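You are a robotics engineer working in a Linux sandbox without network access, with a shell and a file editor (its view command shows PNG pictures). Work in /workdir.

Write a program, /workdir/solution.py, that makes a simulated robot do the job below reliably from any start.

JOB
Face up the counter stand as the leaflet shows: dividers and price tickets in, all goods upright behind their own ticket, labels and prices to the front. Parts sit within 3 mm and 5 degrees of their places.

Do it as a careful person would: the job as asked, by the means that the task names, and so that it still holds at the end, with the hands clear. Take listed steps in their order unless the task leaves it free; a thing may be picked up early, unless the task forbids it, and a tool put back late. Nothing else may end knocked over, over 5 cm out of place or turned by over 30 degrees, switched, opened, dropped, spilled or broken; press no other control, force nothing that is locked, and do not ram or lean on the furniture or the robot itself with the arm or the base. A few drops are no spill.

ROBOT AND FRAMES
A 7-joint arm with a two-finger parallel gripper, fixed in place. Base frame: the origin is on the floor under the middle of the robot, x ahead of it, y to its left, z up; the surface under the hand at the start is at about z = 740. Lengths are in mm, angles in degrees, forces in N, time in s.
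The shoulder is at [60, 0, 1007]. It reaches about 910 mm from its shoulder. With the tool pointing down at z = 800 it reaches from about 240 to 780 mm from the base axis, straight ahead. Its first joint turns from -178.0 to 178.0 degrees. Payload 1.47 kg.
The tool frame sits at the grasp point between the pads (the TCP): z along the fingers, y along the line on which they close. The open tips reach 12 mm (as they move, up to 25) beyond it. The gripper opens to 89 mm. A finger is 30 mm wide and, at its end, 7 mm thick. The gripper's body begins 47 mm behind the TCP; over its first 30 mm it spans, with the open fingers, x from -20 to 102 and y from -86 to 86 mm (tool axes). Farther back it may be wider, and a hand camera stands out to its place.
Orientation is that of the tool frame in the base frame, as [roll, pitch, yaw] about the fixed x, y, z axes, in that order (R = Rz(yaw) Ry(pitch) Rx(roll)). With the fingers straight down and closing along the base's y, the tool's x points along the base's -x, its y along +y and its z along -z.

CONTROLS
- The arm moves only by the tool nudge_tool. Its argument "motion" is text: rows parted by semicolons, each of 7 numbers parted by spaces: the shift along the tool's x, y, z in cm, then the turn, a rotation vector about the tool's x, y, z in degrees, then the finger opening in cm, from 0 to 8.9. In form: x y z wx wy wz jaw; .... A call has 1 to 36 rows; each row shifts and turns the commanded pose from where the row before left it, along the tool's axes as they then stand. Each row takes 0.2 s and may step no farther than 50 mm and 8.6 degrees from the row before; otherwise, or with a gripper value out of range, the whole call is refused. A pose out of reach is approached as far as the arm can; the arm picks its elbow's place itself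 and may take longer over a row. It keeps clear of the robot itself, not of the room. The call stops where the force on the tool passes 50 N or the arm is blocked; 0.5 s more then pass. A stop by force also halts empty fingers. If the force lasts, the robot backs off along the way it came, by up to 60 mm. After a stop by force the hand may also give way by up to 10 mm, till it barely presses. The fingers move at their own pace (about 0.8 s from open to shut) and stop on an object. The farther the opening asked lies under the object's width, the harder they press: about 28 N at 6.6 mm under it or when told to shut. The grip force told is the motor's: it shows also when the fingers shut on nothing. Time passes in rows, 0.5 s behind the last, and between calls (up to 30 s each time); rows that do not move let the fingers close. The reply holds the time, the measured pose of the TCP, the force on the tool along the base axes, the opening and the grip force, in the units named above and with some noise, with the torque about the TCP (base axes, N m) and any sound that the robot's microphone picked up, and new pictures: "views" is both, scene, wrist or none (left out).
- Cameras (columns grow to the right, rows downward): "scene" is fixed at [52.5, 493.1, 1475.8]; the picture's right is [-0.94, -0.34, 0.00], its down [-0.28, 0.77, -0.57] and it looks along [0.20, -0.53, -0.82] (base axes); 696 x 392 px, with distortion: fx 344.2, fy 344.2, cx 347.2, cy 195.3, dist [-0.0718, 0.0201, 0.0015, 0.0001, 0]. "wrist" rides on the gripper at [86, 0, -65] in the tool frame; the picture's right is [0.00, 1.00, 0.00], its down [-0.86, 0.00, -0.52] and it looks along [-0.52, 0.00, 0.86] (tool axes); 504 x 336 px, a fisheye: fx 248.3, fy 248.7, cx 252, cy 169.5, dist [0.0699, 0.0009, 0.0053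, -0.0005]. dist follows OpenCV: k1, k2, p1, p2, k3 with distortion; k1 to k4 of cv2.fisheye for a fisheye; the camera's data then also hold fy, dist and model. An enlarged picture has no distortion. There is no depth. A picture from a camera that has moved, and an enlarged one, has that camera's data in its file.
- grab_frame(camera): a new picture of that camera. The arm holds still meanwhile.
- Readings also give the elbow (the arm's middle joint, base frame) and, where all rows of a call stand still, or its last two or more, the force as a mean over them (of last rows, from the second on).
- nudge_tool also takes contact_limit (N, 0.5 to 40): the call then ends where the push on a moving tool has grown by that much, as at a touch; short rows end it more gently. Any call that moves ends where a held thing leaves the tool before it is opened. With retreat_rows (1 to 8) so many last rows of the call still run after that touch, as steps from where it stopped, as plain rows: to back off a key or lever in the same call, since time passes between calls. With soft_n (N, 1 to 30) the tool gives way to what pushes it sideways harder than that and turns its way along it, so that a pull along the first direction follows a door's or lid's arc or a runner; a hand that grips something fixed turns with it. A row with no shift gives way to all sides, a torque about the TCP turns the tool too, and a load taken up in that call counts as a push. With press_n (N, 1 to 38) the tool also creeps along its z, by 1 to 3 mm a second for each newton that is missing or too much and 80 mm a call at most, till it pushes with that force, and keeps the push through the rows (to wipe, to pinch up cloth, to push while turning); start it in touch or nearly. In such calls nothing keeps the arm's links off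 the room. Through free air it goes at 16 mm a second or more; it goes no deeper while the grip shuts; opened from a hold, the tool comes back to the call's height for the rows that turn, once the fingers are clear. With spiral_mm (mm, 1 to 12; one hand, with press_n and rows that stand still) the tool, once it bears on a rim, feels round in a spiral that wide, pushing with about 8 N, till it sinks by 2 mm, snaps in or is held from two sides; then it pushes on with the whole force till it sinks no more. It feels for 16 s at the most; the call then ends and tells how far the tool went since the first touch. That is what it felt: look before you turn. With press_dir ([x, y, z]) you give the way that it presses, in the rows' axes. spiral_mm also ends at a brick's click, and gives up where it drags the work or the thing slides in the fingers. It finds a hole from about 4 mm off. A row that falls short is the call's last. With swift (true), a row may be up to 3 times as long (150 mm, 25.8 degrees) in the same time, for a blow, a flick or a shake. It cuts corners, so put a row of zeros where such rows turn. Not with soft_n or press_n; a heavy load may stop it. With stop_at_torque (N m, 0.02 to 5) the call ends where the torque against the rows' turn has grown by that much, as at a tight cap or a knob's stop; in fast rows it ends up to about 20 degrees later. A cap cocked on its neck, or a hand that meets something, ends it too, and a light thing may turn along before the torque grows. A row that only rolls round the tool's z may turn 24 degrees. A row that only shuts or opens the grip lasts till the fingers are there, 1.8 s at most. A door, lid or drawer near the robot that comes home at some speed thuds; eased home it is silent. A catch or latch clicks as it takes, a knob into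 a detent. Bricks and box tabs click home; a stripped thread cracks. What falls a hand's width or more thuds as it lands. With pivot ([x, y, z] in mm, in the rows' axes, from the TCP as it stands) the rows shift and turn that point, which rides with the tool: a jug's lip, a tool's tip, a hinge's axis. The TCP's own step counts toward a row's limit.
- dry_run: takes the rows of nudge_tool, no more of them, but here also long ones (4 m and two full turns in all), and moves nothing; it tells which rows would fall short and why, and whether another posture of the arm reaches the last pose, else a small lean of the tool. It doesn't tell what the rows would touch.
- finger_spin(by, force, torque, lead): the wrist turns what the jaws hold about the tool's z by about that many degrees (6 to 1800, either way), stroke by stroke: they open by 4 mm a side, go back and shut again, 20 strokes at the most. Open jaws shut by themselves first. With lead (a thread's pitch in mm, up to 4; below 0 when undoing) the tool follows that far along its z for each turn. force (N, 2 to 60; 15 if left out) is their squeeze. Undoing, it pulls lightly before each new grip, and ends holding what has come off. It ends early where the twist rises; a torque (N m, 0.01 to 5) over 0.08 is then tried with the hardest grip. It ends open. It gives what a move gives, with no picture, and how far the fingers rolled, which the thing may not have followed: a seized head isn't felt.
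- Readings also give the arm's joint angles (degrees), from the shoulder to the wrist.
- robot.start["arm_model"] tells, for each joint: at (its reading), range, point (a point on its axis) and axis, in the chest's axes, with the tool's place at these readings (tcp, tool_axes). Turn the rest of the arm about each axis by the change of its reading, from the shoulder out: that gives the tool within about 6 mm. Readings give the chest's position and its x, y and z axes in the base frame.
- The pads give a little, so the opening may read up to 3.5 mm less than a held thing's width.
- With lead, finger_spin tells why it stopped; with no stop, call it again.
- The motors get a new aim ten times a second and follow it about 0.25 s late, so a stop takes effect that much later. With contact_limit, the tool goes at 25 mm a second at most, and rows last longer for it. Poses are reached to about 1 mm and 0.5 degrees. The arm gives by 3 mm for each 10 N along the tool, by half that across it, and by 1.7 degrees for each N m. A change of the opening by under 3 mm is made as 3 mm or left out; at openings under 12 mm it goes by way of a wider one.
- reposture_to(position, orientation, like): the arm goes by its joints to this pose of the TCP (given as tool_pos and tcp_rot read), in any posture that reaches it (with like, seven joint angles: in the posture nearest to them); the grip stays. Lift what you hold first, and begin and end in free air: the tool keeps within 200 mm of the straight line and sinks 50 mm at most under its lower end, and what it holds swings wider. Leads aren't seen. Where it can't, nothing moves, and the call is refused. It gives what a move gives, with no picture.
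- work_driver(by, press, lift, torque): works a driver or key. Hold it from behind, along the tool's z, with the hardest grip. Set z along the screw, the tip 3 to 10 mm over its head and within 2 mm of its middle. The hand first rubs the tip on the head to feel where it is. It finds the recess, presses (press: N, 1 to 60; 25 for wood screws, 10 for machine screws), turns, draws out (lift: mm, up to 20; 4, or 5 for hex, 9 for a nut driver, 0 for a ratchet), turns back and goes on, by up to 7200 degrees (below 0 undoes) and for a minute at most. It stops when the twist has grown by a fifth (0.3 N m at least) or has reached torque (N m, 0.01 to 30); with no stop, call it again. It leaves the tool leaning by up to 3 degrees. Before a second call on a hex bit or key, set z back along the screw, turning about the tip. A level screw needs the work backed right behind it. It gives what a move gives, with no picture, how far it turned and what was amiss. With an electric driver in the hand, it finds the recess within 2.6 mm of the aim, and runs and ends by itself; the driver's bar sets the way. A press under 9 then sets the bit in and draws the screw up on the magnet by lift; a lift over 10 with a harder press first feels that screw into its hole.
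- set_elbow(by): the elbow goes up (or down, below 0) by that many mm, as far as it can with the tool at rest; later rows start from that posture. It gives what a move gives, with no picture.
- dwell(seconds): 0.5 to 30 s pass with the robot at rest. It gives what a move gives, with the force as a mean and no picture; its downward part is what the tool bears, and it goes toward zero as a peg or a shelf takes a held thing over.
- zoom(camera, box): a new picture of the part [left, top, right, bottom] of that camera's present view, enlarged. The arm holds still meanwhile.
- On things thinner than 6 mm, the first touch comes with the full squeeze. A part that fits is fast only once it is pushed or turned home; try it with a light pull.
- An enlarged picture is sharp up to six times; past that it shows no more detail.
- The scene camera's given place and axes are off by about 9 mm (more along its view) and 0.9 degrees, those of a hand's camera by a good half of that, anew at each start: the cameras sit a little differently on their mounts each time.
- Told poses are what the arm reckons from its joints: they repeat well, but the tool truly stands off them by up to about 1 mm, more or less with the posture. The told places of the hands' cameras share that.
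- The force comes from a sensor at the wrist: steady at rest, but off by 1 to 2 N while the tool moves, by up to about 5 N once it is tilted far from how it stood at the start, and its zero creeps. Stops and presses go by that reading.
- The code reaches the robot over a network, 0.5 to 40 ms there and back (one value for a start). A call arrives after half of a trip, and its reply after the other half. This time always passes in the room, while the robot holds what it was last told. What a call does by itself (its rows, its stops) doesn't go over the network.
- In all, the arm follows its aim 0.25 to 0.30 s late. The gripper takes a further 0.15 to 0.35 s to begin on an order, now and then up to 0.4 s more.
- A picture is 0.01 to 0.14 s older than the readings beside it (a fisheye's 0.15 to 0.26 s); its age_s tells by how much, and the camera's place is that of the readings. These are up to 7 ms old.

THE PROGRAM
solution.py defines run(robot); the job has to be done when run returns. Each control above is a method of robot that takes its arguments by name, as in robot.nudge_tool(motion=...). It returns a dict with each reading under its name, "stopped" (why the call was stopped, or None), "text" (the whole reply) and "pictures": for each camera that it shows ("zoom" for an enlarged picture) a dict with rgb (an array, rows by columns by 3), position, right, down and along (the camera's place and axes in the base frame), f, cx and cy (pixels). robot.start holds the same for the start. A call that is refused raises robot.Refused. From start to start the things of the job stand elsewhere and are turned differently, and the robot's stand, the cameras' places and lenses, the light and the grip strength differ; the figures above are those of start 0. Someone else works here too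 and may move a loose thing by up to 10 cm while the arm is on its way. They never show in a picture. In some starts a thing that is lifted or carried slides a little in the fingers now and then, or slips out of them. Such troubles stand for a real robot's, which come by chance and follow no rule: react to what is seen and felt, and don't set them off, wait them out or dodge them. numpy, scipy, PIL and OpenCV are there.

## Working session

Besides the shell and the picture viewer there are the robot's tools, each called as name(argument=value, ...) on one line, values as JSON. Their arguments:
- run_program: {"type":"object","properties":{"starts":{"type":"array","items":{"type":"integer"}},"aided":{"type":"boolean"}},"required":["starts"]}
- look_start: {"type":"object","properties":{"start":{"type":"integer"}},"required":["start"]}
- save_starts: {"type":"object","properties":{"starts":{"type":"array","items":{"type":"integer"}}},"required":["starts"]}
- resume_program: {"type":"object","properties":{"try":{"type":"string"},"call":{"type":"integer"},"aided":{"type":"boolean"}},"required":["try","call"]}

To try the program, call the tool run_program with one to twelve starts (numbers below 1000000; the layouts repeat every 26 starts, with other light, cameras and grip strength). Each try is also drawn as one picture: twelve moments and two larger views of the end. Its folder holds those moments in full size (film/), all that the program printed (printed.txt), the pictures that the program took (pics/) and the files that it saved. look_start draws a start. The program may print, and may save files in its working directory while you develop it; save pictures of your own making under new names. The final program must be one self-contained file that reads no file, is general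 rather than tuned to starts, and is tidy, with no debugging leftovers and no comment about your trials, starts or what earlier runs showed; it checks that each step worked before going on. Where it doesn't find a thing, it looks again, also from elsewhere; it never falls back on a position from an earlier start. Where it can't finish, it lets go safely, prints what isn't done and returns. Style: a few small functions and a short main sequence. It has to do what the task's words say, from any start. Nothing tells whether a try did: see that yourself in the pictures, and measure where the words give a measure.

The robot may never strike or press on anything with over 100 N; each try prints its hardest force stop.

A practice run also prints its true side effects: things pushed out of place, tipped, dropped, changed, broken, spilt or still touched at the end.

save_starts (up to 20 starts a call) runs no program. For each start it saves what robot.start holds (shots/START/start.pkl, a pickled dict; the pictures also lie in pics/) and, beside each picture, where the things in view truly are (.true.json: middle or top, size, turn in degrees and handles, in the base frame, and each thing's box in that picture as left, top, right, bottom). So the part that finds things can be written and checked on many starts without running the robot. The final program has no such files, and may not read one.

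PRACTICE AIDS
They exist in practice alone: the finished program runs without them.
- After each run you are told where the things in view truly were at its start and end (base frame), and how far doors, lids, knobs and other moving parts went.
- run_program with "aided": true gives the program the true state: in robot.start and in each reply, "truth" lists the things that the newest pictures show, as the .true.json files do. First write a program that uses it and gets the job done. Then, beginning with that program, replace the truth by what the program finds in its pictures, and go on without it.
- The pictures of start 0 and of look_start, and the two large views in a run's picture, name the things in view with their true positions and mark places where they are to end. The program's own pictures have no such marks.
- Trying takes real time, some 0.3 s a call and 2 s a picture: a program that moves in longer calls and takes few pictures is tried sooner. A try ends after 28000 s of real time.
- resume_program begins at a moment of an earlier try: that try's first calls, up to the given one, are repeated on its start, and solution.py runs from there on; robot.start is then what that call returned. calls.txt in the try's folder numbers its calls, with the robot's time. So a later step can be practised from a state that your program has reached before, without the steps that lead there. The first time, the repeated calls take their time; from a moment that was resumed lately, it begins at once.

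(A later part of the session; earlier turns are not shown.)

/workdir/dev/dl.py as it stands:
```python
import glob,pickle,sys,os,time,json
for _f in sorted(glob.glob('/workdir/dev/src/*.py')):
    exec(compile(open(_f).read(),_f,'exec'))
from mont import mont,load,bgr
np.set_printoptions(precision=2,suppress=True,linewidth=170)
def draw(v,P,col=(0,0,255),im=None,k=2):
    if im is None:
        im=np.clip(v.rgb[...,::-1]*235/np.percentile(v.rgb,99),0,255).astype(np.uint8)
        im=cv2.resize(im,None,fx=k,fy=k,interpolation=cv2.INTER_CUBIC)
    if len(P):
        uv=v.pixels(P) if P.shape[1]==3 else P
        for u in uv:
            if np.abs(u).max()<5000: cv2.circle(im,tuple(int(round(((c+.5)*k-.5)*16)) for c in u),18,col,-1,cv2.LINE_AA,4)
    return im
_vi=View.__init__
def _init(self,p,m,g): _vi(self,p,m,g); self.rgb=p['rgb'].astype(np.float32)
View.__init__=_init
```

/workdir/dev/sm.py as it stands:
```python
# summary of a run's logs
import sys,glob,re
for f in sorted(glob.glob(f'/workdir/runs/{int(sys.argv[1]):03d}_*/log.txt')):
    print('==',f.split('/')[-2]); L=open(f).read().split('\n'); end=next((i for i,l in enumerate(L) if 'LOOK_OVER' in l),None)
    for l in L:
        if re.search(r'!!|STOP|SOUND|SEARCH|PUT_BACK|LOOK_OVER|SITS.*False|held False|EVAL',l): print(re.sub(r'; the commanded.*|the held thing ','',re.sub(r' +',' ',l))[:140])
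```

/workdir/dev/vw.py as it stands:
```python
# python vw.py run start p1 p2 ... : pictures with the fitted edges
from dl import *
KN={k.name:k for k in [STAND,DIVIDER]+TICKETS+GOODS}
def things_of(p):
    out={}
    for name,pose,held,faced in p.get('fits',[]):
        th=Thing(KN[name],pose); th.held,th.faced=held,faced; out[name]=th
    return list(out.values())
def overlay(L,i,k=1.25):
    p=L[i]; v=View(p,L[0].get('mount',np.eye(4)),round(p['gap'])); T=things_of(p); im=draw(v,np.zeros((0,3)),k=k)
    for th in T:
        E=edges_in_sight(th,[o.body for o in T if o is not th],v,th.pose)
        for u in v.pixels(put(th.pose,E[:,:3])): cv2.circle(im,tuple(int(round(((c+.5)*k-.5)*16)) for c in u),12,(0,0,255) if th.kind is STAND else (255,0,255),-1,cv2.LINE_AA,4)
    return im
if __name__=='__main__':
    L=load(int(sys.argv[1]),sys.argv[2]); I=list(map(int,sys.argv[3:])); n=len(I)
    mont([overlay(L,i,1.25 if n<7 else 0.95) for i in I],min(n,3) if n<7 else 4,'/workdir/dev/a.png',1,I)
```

run_program(starts=[73,2,113,110], aided=true)

```text
start 73: the program ran to its end; ended at 1358 s after 855 calls; force stops 0; side effects: none; picture: runs/042_start73/film.png
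truly, at the start (base frame, mm): counter stand middle [497.0, 541.0, 802.0], turned -44.0 degrees; lane divider middle [271.0, 435.0, 787.0], turned 48.0 degrees; lane divider middle [295.0, 461.0, 787.0], turned 48.0 degrees; lane divider middle [319.0, 488.0, 787.0], turned 48.0 degrees; soy sauce price ticket middle [457.0, 355.0, 764.0], turned -42.0 degrees; small soy sauce bottle middle [156.0, 651.0, 767.0], turned 45.0 degrees; small soy sauce bottle middle [668.0, 279.0, 819.0], turned 125.0 degrees; vinegar price ticket middle [362.0, 360.0, 764.0], turned -42.0 degrees; small vinegar bottle middle [223.0, 725.0, 819.0], turned -120.0 degrees; small vinegar bottle middle [594.0, 212.0, 767.0], turned -135.0 degrees; sugar price ticket middle [417.0, 310.0, 764.0], turned -42.0 degrees; small sugar jar middle [282.0, 665.0, 795.0], turned 15.0 degrees; small sugar jar middle [609.0, 339.0, 795.0], turned 175.0 degrees; salt price ticket middle [402.0, 405.0, 764.0], turned -42.0 degrees; small salt jar middle [163.0, 784.0, 795.0], turned 85.0 degrees; small salt jar middle [724.0, 239.0, 795.0], turned -52.0 degrees
truly, at the end (base frame, mm): counter stand middle [497.0, 541.0, 802.0], turned -44.0 degrees; lane divider middle [549.0, 498.0, 794.0], turned -45.0 degrees; lane divider middle [500.0, 546.0, 794.0], turned -45.0 degrees; lane divider middle [452.0, 593.0, 794.0], turned -44.0 degrees; soy sauce price ticket middle [371.0, 561.0, 765.0], turned -44.0 degrees; small soy sauce bottle middle [403.0, 591.0, 827.0], turned -45.0 degrees; small soy sauce bottle middle [453.0, 642.0, 872.0], turned -46.0 degrees; vinegar price ticket middle [421.0, 513.0, 765.0], turned -44.0 degrees; small vinegar bottle middle [502.0, 594.0, 872.0], turned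 -45.0 degrees; small vinegar bottle middle [452.0, 544.0, 827.0], turned -43.0 degrees; sugar price ticket middle [469.0, 465.0, 765.0], turned -44.0 degrees; small sugar jar middle [500.0, 496.0, 803.0], turned -43.0 degrees; small sugar jar middle [549.0, 547.0, 848.0], turned -44.0 degrees; salt price ticket middle [518.0, 418.0, 765.0], turned -44.0 degrees; small salt jar middle [550.0, 449.0, 803.0], turned -43.0 degrees; small salt jar middle [598.0, 499.0, 848.0], turned -44.0 degrees
back sugar jar: the sugar jar slid too far in the fingers
The stand is faced up.
EVAL worst 1.9 mm 1.5 deg;

start 2: the program ran to its end; ended at 2280 s after 1488 calls; force stops 0; side effects: none; picture: runs/042_start2/film.png
truly, at the start (base frame, mm): counter stand middle [512.0, 554.0, 802.0], turned 31.0 degrees; lane divider middle [268.0, 431.0, 787.0], turned 45.0 degrees; lane divider middle [293.0, 456.0, 787.0], turned 45.0 degrees; lane divider middle [319.0, 482.0, 787.0], turned 45.0 degrees; soy sauce price ticket middle [450.0, 342.0, 764.0], turned -45.0 degrees; small soy sauce bottle middle [156.0, 651.0, 767.0], turned 45.0 degrees; small soy sauce bottle middle [674.0, 274.0, 819.0], turned 123.0 degrees; vinegar price ticket middle [356.0, 351.0, 764.0], turned -45.0 degrees; small vinegar bottle middle [223.0, 725.0, 819.0], turned -120.0 degrees; small vinegar bottle middle [597.0, 210.0, 767.0], turned -137.0 degrees; sugar price ticket middle [408.0, 299.0, 764.0], turned -45.0 degrees; small sugar jar middle [282.0, 665.0, 795.0], turned 15.0 degrees; small sugar jar middle [617.0, 335.0, 795.0], turned 173.0 degrees; salt price ticket middle [398.0, 394.0, 764.0], turned -45.0 degrees; small salt jar middle [163.0, 784.0,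 795.0], turned 85.0 degrees; small salt jar middle [731.0, 212.0, 795.0], turned -102.0 degrees
truly, at the end (base frame, mm): counter stand middle [481.0, 586.0, 802.0], turned 9.0 degrees; lane divider middle [413.0, 581.0, 794.0], turned 9.0 degrees; lane divider middle [479.0, 592.0, 794.0], turned 8.0 degrees; lane divider middle [549.0, 596.0, 801.0], turned 9.0 degrees; soy sauce price ticket middle [392.0, 498.0, 765.0], turned 8.0 degrees; small soy sauce bottle middle [384.0, 542.0, 827.0], turned 10.0 degrees; small soy sauce bottle middle [374.0, 611.0, 872.0], turned 11.0 degrees; vinegar price ticket middle [458.0, 508.0, 765.0], turned 8.0 degrees; small vinegar bottle middle [441.0, 622.0, 872.0], turned 8.0 degrees; small vinegar bottle middle [451.0, 552.0, 827.0], turned 10.0 degrees; sugar price ticket middle [525.0, 519.0, 765.0], turned 8.0 degrees; small sugar jar middle [508.0, 631.0, 848.0], turned 7.0 degrees; small sugar jar middle [520.0, 563.0, 803.0], turned 6.0 degrees; salt price ticket middle [593.0, 529.0, 765.0], turned 9.0 degrees; small salt jar middle [104.0, 752.0, 774.0], turned 80.0 degrees; small salt jar middle [575.0, 641.0, 848.0], turned 8.0 degrees
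 3: the stand cannot be brought nearer
divider 3: the place is out of reach
divider 3: the stand cannot be brought nearer
divider 3: the place is out of reach
divider 3: the stand cannot be brought nearer
divider 3: the place is out of reach
divider 3: the stand cannot be brought nearer
divider 3: the place is out of reach
divider 3: the stand cannot be brought nearer
front salt jar: no grip takes the salt jar to its place
front salt jar: no grip takes the salt jar to its place
front salt jar: no grip takes the salt jar to its place
front salt jar: no grip takes the salt jar to its place
front salt jar: no grip takes the salt jar to its place
front salt jar: no grip takes the salt jar to its place
front salt jar: no grip takes the salt jar to its place
front salt jar: no grip takes the salt jar to its place
front salt jar: no grip takes the salt jar to its place
front salt jar: no grip takes the salt jar to its place
front salt jar: no grip takes the salt jar to its place
front salt jar: no grip takes the salt jar to its place
front salt jar: no grip takes the salt jar to its place
front salt jar: no grip takes the salt jar to its place
divider 3: the place is out of reach
divider 3: the stand cannot be brought nearer
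divider 3: the place is out of reach
divider 3: the stand cannot be brought nearer
divider 3: the place is out of reach
divider 3: the stand cannot be brought nearer
divider 3: the place is out of reach
divider 3: the stand cannot be brought nearer
divider 3: the place is out of reach
divider 3: the stand cannot be brought nearer
front salt jar: no grip takes the salt jar to its place
front salt jar: no grip takes the salt jar to its place
front salt jar: no grip takes the salt jar to its place
front salt jar: no grip takes the salt jar to its place
front salt jar: no grip takes the salt jar to its place
front salt jar: no grip takes the salt jar to its place
front salt jar: no grip takes the salt jar to its place
front salt jar: no grip takes the salt jar to its place
front salt jar: no grip takes the salt jar to its place
front salt jar: no grip takes the salt jar to its place
front salt jar: no grip takes the salt jar to its place
front salt jar: no grip takes the salt jar to its place
front salt jar: no grip takes the salt jar to its place
front salt jar: no grip takes the salt jar to its place
front sugar jar: the sugar jar slipped out
Not done: divider 3, front salt jar
EVAL worst 82.7 mm 5.0 deg; divider 3 9.2/5, front salt jar 82.7/1

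start 113: the program ran to its end; ended at 1391 s after 887 calls; force stops 0; side effects: none; picture: runs/042_start113/film.png
truly, at the start (base frame, mm): counter stand middle [484.0, 528.0, 802.0], turned -37.0 degrees; lane divider middle [267.0, 437.0, 787.0], turned 48.0 degrees; lane divider middle [291.0, 464.0, 787.0], turned 48.0 degrees; lane divider middle [315.0, 491.0, 787.0], turned 48.0 degrees; soy sauce price ticket middle [454.0, 357.0, 764.0], turned -42.0 degrees; small soy sauce bottle middle [156.0, 651.0, 767.0], turned 45.0 degrees; small soy sauce bottle middle [668.0, 279.0, 819.0], turned 125.0 degrees; vinegar price ticket middle [358.0, 362.0, 764.0], turned -42.0 degrees; small vinegar bottle middle [223.0, 725.0, 819.0], turned -120.0 degrees; small vinegar bottle middle [594.0, 212.0, 767.0], turned -135.0 degrees; sugar price ticket middle [413.0, 313.0, 764.0], turned -42.0 degrees; small sugar jar middle [282.0, 665.0, 795.0], turned 15.0 degrees; small sugar jar middle [609.0, 339.0, 795.0], turned 175.0 degrees; salt price ticket middle [399.0, 407.0, 764.0], turned -42.0 degrees; small salt jar middle [163.0, 784.0, 795.0], turned 85.0 degrees; small salt jar middle [728.0, 220.0, 795.0], turned -100.0 degrees
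truly, at the end (base frame, mm): counter stand middle [484.0, 528.0, 802.0], turned -37.0 degrees; lane divider middle [487.0, 532.0, 794.0], turned -37.0 degrees; lane divider middle [433.0, 573.0, 794.0], turned -37.0 degrees; lane divider middle [541.0, 491.0, 794.0], turned -37.0 degrees; soy sauce price ticket middle [359.0, 530.0, 765.0], turned -37.0 degrees; small soy sauce bottle middle [385.0, 566.0, 827.0], turned -36.0 degrees; small soy sauce bottle middle [427.0, 621.0, 872.0], turned -36.0 degrees; vinegar price ticket middle [412.0, 490.0, 765.0], turned -37.0 degrees; small vinegar bottle middle [481.0, 580.0, 872.0], turned -36.0 degrees; small vinegar bottle middle [439.0, 526.0, 827.0], turned -38.0 degrees; sugar price ticket middle [466.0, 449.0, 765.0], turned -37.0 degrees; small sugar jar middle [494.0, 484.0, 803.0], turned -35.0 degrees; small sugar jar middle [535.0, 540.0, 848.0], turned -37.0 degrees; salt price ticket middle [521.0, 408.0, 765.0], turned -37.0 degrees; small salt jar middle [548.0, 444.0, 803.0], turned -39.0 degrees; small salt jar middle [591.0, 499.0, 848.0], turned -36.0 degrees
divider 1: the stand is not where it was
back sugar jar: a pose is out of reach
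back sugar jar: a pose is out of reach
back sugar jar: a pose is out of reach
back sugar jar: a pose is out of reach
The stand is faced up.
EVAL worst 1.4 mm 2.0 deg;

start 110: the program ran to its end; ended at 1338 s after 850 calls; force stops 0; side effects: none; picture: runs/042_start110/film.png
truly, at the start (base frame, mm): counter stand middle [442.0, 511.0, 802.0], turned -26.0 degrees; lane divider middle [233.0, 395.0, 787.0], turned 45.0 degrees; lane divider middle [258.0, 421.0, 787.0], turned 45.0 degrees; lane divider middle [284.0, 446.0, 787.0], turned 45.0 degrees; soy sauce price ticket middle [415.0, 306.0, 764.0], turned -45.0 degrees; small soy sauce bottle middle [120.0, 615.0, 767.0], turned 45.0 degrees; small soy sauce bottle middle [633.0, 244.0, 819.0], turned 125.0 degrees; vinegar price ticket middle [320.0, 316.0, 764.0], turned -45.0 degrees; small vinegar bottle middle [187.0, 689.0, 819.0], turned -120.0 degrees; small vinegar bottle middle [559.0, 177.0, 767.0], turned -135.0 degrees; sugar price ticket middle [373.0, 264.0, 764.0], turned -45.0 degrees; small sugar jar middle [247.0, 630.0, 795.0], turned 15.0 degrees; small sugar jar middle [573.0, 303.0, 795.0], turned 175.0 degrees; salt price ticket middle [363.0, 358.0, 764.0], turned -45.0 degrees; small salt jar middle [128.0, 749.0, 795.0], turned 85.0 degrees; small salt jar middle [692.0, 185.0, 795.0], turned -100.0 degrees
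truly, at the end (base frame, mm): counter stand middle [442.0, 511.0, 802.0], turned -26.0 degrees; lane divider middle [384.0, 545.0, 794.0], turned -26.0 degrees; lane divider middle [445.0, 515.0, 794.0], turned -26.0 degrees; lane divider middle [505.0, 486.0, 794.0], turned -26.0 degrees; soy sauce price ticket middle [319.0, 489.0, 765.0], turned -26.0 degrees; small soy sauce bottle middle [338.0, 530.0, 827.0], turned -27.0 degrees; small soy sauce bottle middle [369.0, 593.0, 872.0], turned -26.0 degrees; vinegar price ticket middle [380.0, 460.0, 765.0], turned -25.0 degrees; small vinegar bottle middle [429.0, 563.0, 872.0], turned -27.0 degrees; small vinegar bottle middle [399.0, 501.0, 827.0], turned -26.0 degrees; sugar price ticket middle [441.0, 429.0, 765.0], turned -27.0 degrees; small sugar jar middle [460.0, 470.0, 803.0], turned -27.0 degrees; small sugar jar middle [492.0, 534.0, 848.0], turned -25.0 degrees; salt price ticket middle [501.0, 399.0, 765.0], turned -25.0 degrees; small salt jar middle [521.0, 441.0, 803.0], turned -26.0 degrees; small salt jar middle [552.0, 502.0, 848.0], turned -25.0 degrees
soy sauce ticket: the soy sauce ticket slid too far in the fingers
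The stand is faced up.
EVAL worst 1.9 mm 1.1 deg;
```

```bash
cd /workdir/dev; python sm.py 42 | uniq -f3 | cut -c1-130 | head -120
```

```text
== 042_start110
 508 #331 p70 PUT_BACK None
 508 #331 p70 !! take the soy sauce ticket slid too far in the fingers 
 879 #569 p120 SITS front salt jar False [-0.9 -2.5 0.1 -0. 0. 0.4]
 1257 #803 p165 SITS front soy sauce bottle False [ -2.8 -1.9 0.1 0. 0. 110.5]
 1338 #850 p174 LOOK_OVER []
 1338 #850 p174 EVAL worst 1.9 mm 1.1 deg; 
== 042_start113
 211 #125 p28 !! measure_stand the stand is not where it was 0.39
 211 #125 p28 !! inspect the stand is not where it was 0.39
 221 #132 p29 SEARCH_STAND None
 650 #419 p87 !! leave a pose is out of reach 
 660 #425 p88 PUT_BACK None
 910 #587 p121 SITS back vinegar bottle False [ 0. -0.4 0.1 -0. 0. 4.6]
 1391 #887 p179 LOOK_OVER []
 1391 #887 p179 EVAL worst 1.4 mm 2.0 deg; 
== 042_start2
 104 #54 p14 !! plan the place is out of reach 
 192 #108 p24 SITS divider 3 False [ 0.7 2.4 3.2 3.5 -0.2 0.3]
 234 #135 p31 SITS divider 3 False [ 0.4 2.2 4. 3.2 -0.1 -0.5]
 275 #162 p38 SITS divider 3 False [0.3 1.7 4.2 2.3 0.4 0.2]
 315 #187 p45 SITS divider 3 False [ 0.6 6.4 0.6 8.3 0. -0.2]
 504 #312 p74 !! measure_stand the stand is not where it was 0.37
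 504 #312 p74 !! leave the stand is not where it was 0.37
 516 #319 p75 SEARCH_STAND None
 536 #330 p77 !! measure_stand the stand is not where it was 0.32
 536 #330 p77 !! leave the stand is not where it was 0.32
 551 #338 p78 SEARCH_STAND None
 563 #346 p79 !! measure_stand the stand is not where it was 0.37
 563 #346 p79 !! leave the stand is not where it was 0.37
 575 #353 p80 SEARCH_STAND None
 595 #364 p82 !! measure_stand the stand is not where it was 0.30
 595 #364 p82 !! leave the stand is not where it was 0.30
 610 #372 p83 SEARCH_STAND None
 625 #382 p84 PUT_BACK None
 872 #552 p119 !! take the salt jar is not seen under the hand 0.00
 923 #586 p126 !! measure_stand the stand is not where it was 0.39
 923 #586 p126 !! leave the stand is not where it was 0.39
 931 #590 p127 STOP reposture_to left the tool
 931 #590 p127 SOUND heard: thud
 931 #590 p127 !! put_back a move was stopped: left the tool
 931 #590 p127 !! search_stand a move was stopped: left the tool
 967 #611 p131 SEARCHED salt jar [(array([731., 213., 793.]), np.True_), (array([105., 751., 772.]), np.False_)]
 1036 #654 p140 SITS back salt jar False [-0.3 -2.2 -0. 0. 0. -1.6]
 1080 #682 p147 SITS back salt jar False [-0.3 -2.7 -0. -0. -0. 2.5]
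 1125 #712 p154 SITS back salt jar False [-1. -3. 0. 0. -0. -0.2]
 1168 #741 p161 SITS back salt jar False [-1.1 -3.3 -0. 0. 0. -1.1]
 1212 #770 p168 SITS back salt jar False [-1.1 -3.1 -0. 0. 0. -1.1]
 1255 #798 p175 SITS back salt jar False [-1.4 -2.7 -0. 0. 0. -0.9]
 1299 #826 p182 SITS back salt jar False [-0.2 -2.2 -0. 0. -0. 1.2]
 1599 #1022 p223 !! plan no grip takes the salt jar to its place 
 1986 #1274 p276 SITS divider 3 False [0.4 1.7 2.8 4.1 0.2 0. ]
 1986 #1274 p276 LOOK_OVER ['divider 3', 'front salt jar']
 1991 #1277 p278 SITS divider 3 False [0.2 3.9 1.5 7.7 0.2 0. ]
 1991 #1277 p278 !! plan the place is out of reach 
 1994 #1280 p280 SITS divider 3 False [0.1 3.8 1.7 7.6 0.3 0.1]
 1994 #1280 p280 !! plan the place is out of reach 
 1996 #1283 p282 SITS divider 3 False [ 0.6 3.8 2.1 7.6 -0.3 -0.3]
 1996 #1283 p282 !! plan the place is out of reach 
 1998 #1286 p284 SITS divider 3 False [ 0.5 2.5 3.3 5.4 0. -0. ]
 1998 #1286 p284 !! plan the place is out of reach 
 2001 #1289 p286 SITS divider 3 False [ 0.5 4.2 1.5 8.2 -0.3 -0.4]
 2001 #1289 p286 !! plan the place is out of reach 
 2003 #1292 p288 SITS divider 3 False [ 0.8 3.6 2.2 7.3 -0.4 -0.5]
 2003 #1292 p288 !! plan the place is out of reach 
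 2006 #1295 p290 SITS divider 3 False [0.7 1.3 4.3 1.8 0.2 0.2]
 2006 #1295 p290 !! plan the place is out of reach 
 2014 #1301 p291 !! plan no grip takes the salt jar to its place 
 2078 #1350 p306 SITS front sugar jar False [ 1. -1. 0. -0. -0. 4.4]
 2078 #1350 p306 LOOK_OVER ['divider 3', 'front sugar jar', 'front salt jar']
 2083 #1353 p308 SITS divider 3 False [ 0.1 6.4 0. 10. 0.4 0. ]
 2083 #1353 p308 !! plan the place is out of reach 
 2085 #1356 p310 SITS divider 3 False [0.4 4.3 2.7 6.5 0.1 0.1]
 2085 #1356 p310 !! plan the place is out of reach 
 2087 #1359 p312 SITS divider 3 False [ 0.5 5.8 0.5 9.1 -0.1 -0.2]
 2087 #1359 p312 !! plan the place is out of reach 
 2095 #1366 p314 SITS divider 3 False [-0.5 4. 3.1 6.3 0.7 -0.5]
 2095 #1366 p314 !! plan the place is out of reach 
 2103 #1373 p316 SITS divider 3 False [-1. -1.4 1.7 -0.7 -0.1 -1.3]
 2103 #1373 p316 !! plan the place is out of reach 
 2112 #1382 p319 !! plan no grip takes the salt jar to its place 
 2169 #1424 p334 SITS front sugar jar False [ 0.9 -1. 0. -0. -0. 3.6]
 2197 #1438 p336 STOP nudge_tool stopped in row 5: left the tool
 2198 #1439 p336 !! take the sugar jar slipped out 0.91
 2209 #1447 p338 SITS front sugar jar False [-8.2 -7.9 -0. -0. -0. 13.2]
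 2280 #1487 p347 SITS divider 3 False [ 0.2 -0.9 5.5 -0.4 0.2 -0. ]
 2280 #1487 p347 LOOK_OVER ['divider 3', 'front salt jar']
 2280 #1487 p347 EVAL worst 82.7 mm 5.0 deg; divider 3 9.2/5, front salt jar 82.7/1
== 042_start73
 555 #356 p76 PUT_BACK None
 555 #356 p76 !! take the sugar jar slid too far in the fingers 
 1358 #855 p174 LOOK_OVER []
 1358 #855 p174 EVAL worst 1.9 mm 1.5 deg; 
```

```bash
cd /workdir/dev; awk '$1<660' ../runs/042_start2/log.txt | cut -c1-165 | sed 's/  */ /g' | awk '$1<420 || $1>480'
```

```text
 72 #51 p13 SURVEY 16
 104 #54 p14 measure divider True 0.62 err [ 0.5 -0.9 0.3] yaw 0.4 tilt 0.0/0
 104 #54 p14 !! plan the place is out of reach 
 112 #60 p15 stand 0.82 err [-0.1 -0.6 -1. ] yaw -0.0 tilt 0.1/0
 117 #62 p15 lower 0.0 off [ 0.2 0. -1. ] [ 0.1 -0. -0. ] F [0.4 0.1 0. ] 
 137 #72 p16 stand 0.97 err [ 0.4 -1. -1. ] yaw -0.4 tilt 0.0/0
 144 #77 p17 measure divider True 0.61 err [-0.1 -1.1 0.3] yaw 0.2 tilt 0.0/0
 144 #77 p17 PLAN divider 3 direct lean 40 side -90 tipz 66
 152 #83 p18 measure divider True 0.90 err [-0.5 -6.3 0.2] yaw -0.3 tilt 0.0/0
 156 #85 p18 lower 0.0 off [ 0. -0.4 -0.2] [ 0. -0.1 -0.3] F [ 0.3 -1. -0.8] 
 159 #87 p19 held 0.78 gap 4.0 slid [ 0.1 -0.4 0. -0.1 -0. -0. ] err [-0.2 -6.5 -0.9] yaw -0.1 tilt 0.1/0
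 162 #90 p20 held 0.30 gap 4.0 slid [ 1.1 -0.3 1.3 0.1 -0.1 -0.3] err [-0.3 -6. -2.1] yaw 0.1 tilt 0.3/0
 170 #95 p21 held 0.26 gap 4.0 slid [ 0.4 -0.2 0.7 0.2 -0.1 -0.5] err [ 0.6 -5.5 -3. ] yaw -0.4 tilt 13.1/13
 170 #95 p21 stand 0.76 err [-0.7 -2.1 -1. ] yaw -0.7 tilt 0.0/0
 176 #97 p21 lower 0.0 off [-0.7 0.1 -0.1] [-0.1 0.2 0.4] F [-0.4 -1. -0.9] 
 176 #98 p22 held 0.70 gap 4.0 slid [11.7 -0. 9.2 0. -0.1 -0.1] err [ -0.3 -6.2 -16.9] yaw 0.0 tilt 12.8/13
 176 #98 p22 stand 0.70 err [-0.3 -0.6 -1. ] yaw -0.6 tilt 0.0/0
 181 #100 p22 lower 0.0 off [ 3.7 -0.7 -0.1] [0.1 0.3 0.1] F [ 0.2 -7.3 0.7] 
 192 #107 p23 stand 0.96 err [ 0.1 -0.8 -1. ] yaw -0.5 tilt 0.0/0
 192 #108 p24 measure divider True 0.77 err [ 0.6 3.1 -4.6] yaw -0.1 tilt 3.6/5
 192 #108 p24 SITS divider 3 False [ 0.7 2.4 3.2 3.5 -0.2 0.3]
 192 #108 p24 PLAN divider 3 direct lean 40 side -90 tipz 66
 197 #113 p25 measure divider True 0.74 0.63 err [ 0.6 3.3 -5.6] yaw -0.3 tilt 2.8/5
 202 #115 p25 lower 0.0 off [-0. -0.1 0.5] [-0. 0.4 -0.2] F [-0.1 -0.4 -0.8] 
 204 #117 p26 held 0.30 gap 4.0 slid [ 0.4 0.2 -0.8 -0. -0.3 0.1] err [-0.1 2.9 -5.6] yaw -0.2 tilt 2.7/5
 209 #120 p27 held 0.82 gap 4.0 slid [-1.7 0.1 -1.5 -0. 4.2 -0.1] err [ 0.4 0.7 -3.2] yaw -0.1 tilt 1.9/5
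 211 #122 p28 held 0.62 gap 4.0 slid [-1.6 -0.2 -1.5 -0.1 4.2 0. ] err [-0.2 0.8 -2.7] yaw 0.5 tilt 12.8/9
 211 #122 p28 stand 0.74 err [-1.3 -2.4 -1. ] yaw -0.6 tilt 0.0/0
 217 #124 p28 lower 0.0 off [ 0.5 -0.3 0.2] [ 0.3 -0.2 0.1] F [-0.4 -0.8 -0.9] 
 217 #125 p29 held 0.28 gap 4.0 slid [-2.3 -0. -2. -0.3 3.7 -0. ] err [-0.7 1. -2. ] yaw 0.2 tilt 13.7/10
 217 #125 p29 stand 0.85 err [-0.4 -0.2 -1. ] yaw -0.4 tilt 0.0/0
 222 #127 p29 lower 0.0 off [-3. 0.1 -1.3] [-0.1 0.1 -0. ] F [0. 0.4 4.1] 
 234 #134 p30 stand 0.97 err [-0.3 -0.6 -1. ] yaw -0.4 tilt 0.0/0
 234 #135 p31 measure divider True 0.82 err [-0.2 2.4 -3.8] yaw 0.1 tilt 3.2/5
 234 #135 p31 SITS divider 3 False [ 0.4 2.2 4. 3.2 -0.1 -0.5]
 234 #135 p31 PLAN divider 3 direct lean 40 side -90 tipz 66
 239 #140 p32 measure divider True 0.69 0.64 err [-0.1 2.8 -5.1] yaw 0.1 tilt 2.5/5
 244 #142 p32 lower 0.0 off [ 0.2 -0.2 0.3] [ 0.2 0. -0.2] F [ 0. -0.6 -0.5] 
 246 #144 p33 held 0.31 gap 4.0 slid [ 0.1 0.2 -0.6 -0. -0.4 0. ] err [-0.4 2.6 -5.1] yaw 0.2 tilt 2.5/5
 251 #147 p34 held 0.33 gap 4.0 slid [-0.2 -0.2 -0.8 -0.1 -0.4 0.1] err [-0. 3.1 -3.7] yaw 0.1 tilt 2.5/5
 252 #149 p35 held 0.72 gap 4.0 slid [-1.6 -0.2 -1.3 -0.2 2.1 0.1] err [ 0.5 2.2 -2. ] yaw -0.4 tilt 10.6/5
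 252 #149 p35 stand 0.73 err [-0.7 -2.3 -1. ] yaw -0.6 tilt 0.0/0
 259 #151 p35 lower 0.0 off [0.2 0.6 0.5] [-0.3 0. 0.1] F [-0.2 -0.9 -0.7] 
 259 #152 p36 held 0.73 gap 4.0 slid [-1.8 -0.2 -1.4 -0.3 2.2 0.2] err [-0. 2. -1.6] yaw -0.4 tilt 12.9/8
 259 #152 p36 stand 0.80 err [-0.3 -0.5 -1. ] yaw -0.5 tilt 0.0/0
 264 #154 p36 lower 0.0 off [-2.5 -0.1 -1. ] [ 0.2 0.2 -0.1] F [-1.7 -1.1 3.5] 
 275 #161 p37 stand 0.97 err [-0.1 -0.7 -1. ] yaw -0.4 tilt 0.0/0
 275 #162 p38 measure divider True 0.89 err [ 0.3 2.4 -3.6] yaw -0.3 tilt 2.3/5
 275 #162 p38 SITS divider 3 False [0.3 1.7 4.2 2.3 0.4 0.2]
 275 #162 p38 PLAN divider 3 direct lean 40 side -90 tipz 66
 279 #165 p39 measure divider True 0.65 0.76 err [ 0.3 2.7 -4.2] yaw -0.4 tilt 2.3/5
 284 #167 p39 lower 0.0 off [-0.1 0.6 -0.9] [ 0.2 0.1 -0. ] F [ 0.1 -0.7 -0.7] 
 286 #169 p40 held 0.31 gap 4.0 slid [-0.2 -0.1 -0.3 -0. 0.2 0.1] err [-0.4 2.3 -4.2] yaw -0.5 tilt 2.4/5
 290 #172 p41 held 0.31 gap 4.0 slid [-0. -0.3 -0.1 -0.1 0.2 0.2] err [-0.1 2.4 -4. ] yaw -0.5 tilt 2.4/5
 292 #174 p42 held 0.39 gap 4.0 slid [-0. -0.2 -0.1 -0.1 0.2 0.1] err [-0.6 1.9 -3.9] yaw 0.4 tilt 12.6/5
 292 #174 p42 stand 0.77 err [-1. -1.3 -1. ] yaw -0.6 tilt 0.0/0
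 298 #176 p42 lower 0.0 off [-0.2 -0.4 -0.9] [ 0.1 -0.2 -0. ] F [-0.2 -0.8 -0.9] 
 298 #177 p43 held 0.68 gap 4.0 slid [-1.9 0. -0.7 -0.1 3.7 0.1] err [-0.2 0.4 -1.7] yaw 0.4 tilt 9.7/6
 298 #177 p43 stand 0.53 err [-0.8 -0.6 -1. ] yaw -0.7 tilt 0.0/0
 304 #179 p43 lower 0.0 off [-0.6 -0.3 0.6] [-0.2 0.2 -0.1] F [-0.8 -0.1 4.2] 
 315 #186 p44 stand 0.96 err [-0.2 -0.5 -1. ] yaw -0.4 tilt 0.0/0
 315 #187 p45 measure divider True 0.51 0.89 0.90 err [ 1. 7. -7.5] yaw -0.6 tilt 8.3/5
 315 #187 p45 SITS divider 3 False [ 0.6 6.4 0.6 8.3 0. -0.2]
 315 #187 p45 PLAN divider 3 direct lean 40 side -90 tipz 66
 321 #192 p46 measure divider True 0.67 0.63 err [ 0.9 7.2 -9.2] yaw -0.9 tilt 5.8/5
 326 #194 p46 lower 0.0 off [ 0.3 -0.2 0. ] [-0.2 0.1 -0.1] F [-0.1 -0.8 -0.4] 
 328 #196 p47 held 0.35 gap 4.0 slid [ 0.1 0.3 -0.4 0. -0. -0.1] err [-0.6 7. -9.1] yaw -0.5 tilt 5.7/5
 333 #199 p48 held 0.32 gap 4.0 slid [ 0.1 0.5 -0.4 -0.1 -0. 0.2] err [-0.6 6.8 -8.6] yaw 0.2 tilt 5.7/5
 334 #201 p49 held 0.31 gap 4.0 slid [-0.7 0.4 -1. -0. -0. 0. ] err [-0.3 7. -7.1] yaw -0.6 tilt 12.9/2
 334 #201 p49 stand 0.77 err [-0.6 -1.6 -1. ] yaw -0.5 tilt 0.0/0
 341 #203 p49 lower 0.0 off [-0.5 -0.3 0.2] [-0.1 0.3 0.2] F [-0.2 -1.1 -0.9] 
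 341 #204 p50 held 0.22 gap 4.0 slid [-1.5 0.5 -1.7 0. 0. 0. ] err [-0.3 7. -6. ] yaw -0.6 tilt 12.7/2
 341 #204 p50 stand 0.67 err [-0. -0.9 -1. ] yaw -0.3 tilt 0.0/0
 345 #206 p50 lower 0.0 off [0.2 0.8 0. ] [ 0.1 -0.2 0.1] F [-0.2 -0.9 -0.9] 
 355 #211 p51 stand 0.97 err [-0.3 -0.6 -1. ] yaw -0.4 tilt 0.0/0
 355 #212 p52 measure divider True 0.81 err [-0.1 5.4 -7.9] yaw -0.3 tilt 3.4/5
 355 #212 p52 SITS divider 3 True [ 0.7 2.3 -0.1 3.4 0.2 0.1]
 361 #216 p53 measure divider True 0.77 err [ 1. -0.4 0.4] yaw -0.4 tilt 0.0/0
 361 #216 p53 PLAN divider 2 direct lean 20 side -90 tipz 61
 369 #222 p54 measure divider True 1.00 0.67 err [ 0. -1. 0.] yaw -0.6 tilt 0.0/0
 374 #224 p54 lower 0.0 off [-0.2 0.4 0.2] [-0.3 -0.4 -0.2] F [ 0.6 -0.7 -0.9] 
 376 #226 p55 held 0.75 gap 4.0 slid [ 1.6 -0.3 -0.8 -0. 0.4 0. ] err [-0. -2.7 0. ] yaw -0.4 tilt 0.1/0
 379 #229 p56 held 0.82 gap 4.0 slid [ 2. -0.6 -0.2 0.1 -0.5 0. ] err [ 0.3 -1.5 -1.4] yaw -0.4 tilt 0.9/0
 386 #234 p57 held 0.75 gap 4.0 slid [ 2.5 -0.2 0.7 0.2 -0.9 -0.2] err [ 0.7 -1.6 -2.7] yaw -0.1 tilt 13.5/12
 386 #234 p57 stand 0.77 err [-0.1 -0.9 -1. ] yaw -0.4 tilt 0.0/0
 393 #236 p57 lower 0.0 off [-0. 0. -0.1] [-0.1 0. 0.2] F [ 0.2 -0.3 -1.2] 
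 393 #237 p58 held 0.79 gap 4.0 slid [ 2.1 -0.4 -0.1 -0.1 -0.8 -0.2] err [ 0.4 -1.9 -2.3] yaw -0.4 tilt 13.0/12
 393 #237 p58 stand 0.61 err [-0. -1.1 -1. ] yaw -0.5 tilt 0.0/0
 397 #239 p58 lower 0.0 off [ 0.2 0.6 -0.5] [ 0. 0.2 -0.1] F [ 0.6 -0.3 -1.3] 
 408 #246 p59 stand 0.82 err [ 0.1 -1.1 -1. ] yaw -0.4 tilt 0.0/0
 408 #247 p60 measure divider True 0.92 err [ 0.8 -1.7 -1.4] yaw 0.2 tilt 1.3/0
 408 #247 p60 SITS divider 2 True [-0.3 0.6 -0.6 1.3 -0. -0.4]
 414 #251 p61 measure divider True 0.79 err [ 0. -0.9 0.4] yaw -0.5 tilt 0.0/0
 414 #251 p61 PLAN divider 1 direct lean 10 side -90 tipz 58
 486 #300 p71 measure salt ticket True 0.84 0.83 faced err [ 0.5 1.2 -1.3] yaw -0.2 tilt 0.0/0
 490 #302 p71 lower 0.0 off [ 0.1 -0.3 -0.5] [-0.2 -0.1 -0.2] F [0.1 0.4 0.2] 
 492 #304 p72 held 0.91 gap 2.8 slid [-1. 0.7 0.9 0. -0. -0.3] err [-0. 2.2 -1.2] yaw 0.3 tilt 0.1/0
 496 #307 p73 held 0.88 gap 2.8 slid [-0.9 0.5 1.2 0.1 0.1 -0.5] err [-0.1 2.2 -1.1] yaw 0.5 tilt 0.1/0
 504 #312 p74 held 0.66 gap 2.8 slid [-0.5 0.1 1.8 -0. -0.1 -0.5] err [-0.1 1.6 -2.4] yaw 0.8 tilt 0.2/0
 504 #312 p74 !! measure_stand the stand is not where it was 0.37
 504 #312 p74 !! leave the stand is not where it was 0.37
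 516 #319 p75 stand 0.85 err [ 0.2 -1.1 -1. ] yaw -0.4 tilt 0.0/0
 516 #319 p75 SEARCH_STAND None
 528 #327 p76 held 0.70 gap 2.8 slid [-0.5 0.2 1.5 -0.1 -0.2 -0.5] err [-0.1 1.9 -1.7] yaw 0.4 tilt 0.2/0
 528 #327 p76 stand 0.42 err [-0.2 -0.4 -1. ] yaw -0.2 tilt 0.0/0
 536 #329 p76 lower 0.0 off [-0.3 0.1 -0.2] [-0.2 0.1 -0.1] F [ 0. 0.2 -0.2] 
 536 #330 p77 held 0.59 gap 2.8 slid [-0.5 -0. 1.1 0. -0. -0.6] err [ 1.1 0.9 -1.6] yaw 0.1 tilt 0.3/0
 536 #330 p77 !! measure_stand the stand is not where it was 0.32
 536 #330 p77 !! leave the stand is not where it was 0.32
 551 #338 p78 stand 0.85 err [ 0.3 -1.1 -1. ] yaw -0.4 tilt 0.0/0
 551 #338 p78 SEARCH_STAND None
 563 #346 p79 held 0.67 gap 2.8 slid [-0.3 0.3 1.6 -0.1 -0.1 -0.6] err [ 0.3 0.8 -2.1] yaw 0.5 tilt 0.0/0
 563 #346 p79 !! measure_stand the stand is not where it was 0.37
 563 #346 p79 !! leave the stand is not where it was 0.37
 575 #353 p80 stand 0.85 err [ 0.2 -1.2 -1. ] yaw -0.4 tilt 0.0/0
 575 #353 p80 SEARCH_STAND None
 587 #361 p81 held 0.57 gap 2.8 slid [ 0.4 0.1 3. -0.1 -0.2 -0.6] err [ 0.2 -0.6 -0.7] yaw 0.7 tilt 0.1/3
 587 #361 p81 stand 0.43 err [-0.6 -0.5 -1. ] yaw -0.2 tilt 0.0/0
 595 #363 p81 lower 0.0 off [-0. -0.1 0.3] [ 0.1 -0.4 -0.4] F [ 0.2 0.4 -0.2] 
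 595 #364 p82 held 0.66 gap 2.8 slid [ 0.6 0.2 3.7 0.1 -0.8 -0.7] err [ 0.9 -0.9 -1.1] yaw 0.2 tilt 1.1/3
 595 #364 p82 !! measure_stand the stand is not where it was 0.30
 595 #364 p82 !! leave the stand is not where it was 0.30
 610 #372 p83 stand 0.78 err [ 0.2 -1. -1. ] yaw -0.4 tilt 0.0/0
 610 #372 p83 SEARCH_STAND None
 610 #373 p84 held 0.77 gap 2.8 slid [ 0.8 0.1 3.8 0.2 -0.8 -0.8] err [ 0.2 -1.3 -1.1] yaw 0.7 tilt 1.4/1
 622 #380 p84 lower 13.1 off [ -4.5 0.6 -12.3] [-0.2 0. 0.2] F [ 0. 0.3 -0.3] stopped in row 10: the force on the tool changed by as much 
 625 #382 p84 PUT_BACK None
 634 #388 p85 measure salt ticket True 1.00 1.00 1.00 err [ 0.8 0.9 -1.3] yaw -0.2 tilt 0.0/0
 634 #388 p85 measure salt ticket True 1.00 0.97 0.95 faced err [ 0.7 0.9 -1.4] yaw -0.2 tilt 0.0/0
 634 #388 p85 PLAN salt ticket direct lean 20 side 90 tipz 26
 639 #393 p86 measure salt ticket True 0.82 0.87 0.77 0.94 0.94 0.93 faced err [ 0.7 0.8 -1.5] yaw -0.3 tilt 0.0/0
 644 #395 p86 lower 0.0 off [-0.5 0.6 0.5] [ 0.3 0.1 -0.4] F [0. 0.4 0.1] 
 646 #397 p87 held 0.86 gap 2.8 slid [ 0.5 0.3 -0.4 0.2 0. -0. ] err [ 0.6 1.6 -1.5] yaw 0.3 tilt 0.3/0
 650 #400 p88 held 0.62 gap 2.8 slid [ 0.1 -0.3 0.3 0.4 0.2 -0.2] err [ 0.6 1.1 -2.2] yaw 0.6 tilt 0.5/0
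 658 #405 p89 held 0.88 gap 2.8 slid [ 0.5 0.5 -0.7 0.2 0. -0.2] err [ 0.8 0. -1.5] yaw 0.3 tilt 0.2/0
 658 #405 p89 stand 0.42 err [ 0.1 0.1 -1. ] yaw -0.5 tilt 0.0/0
```

```bash
cd /workdir/dev; export OMP_NUM_THREADS=1 OPENBLAS_NUM_THREADS=1; python vw.py 42 2 17 18 21 22 24 52
```

```text
(no output)
```

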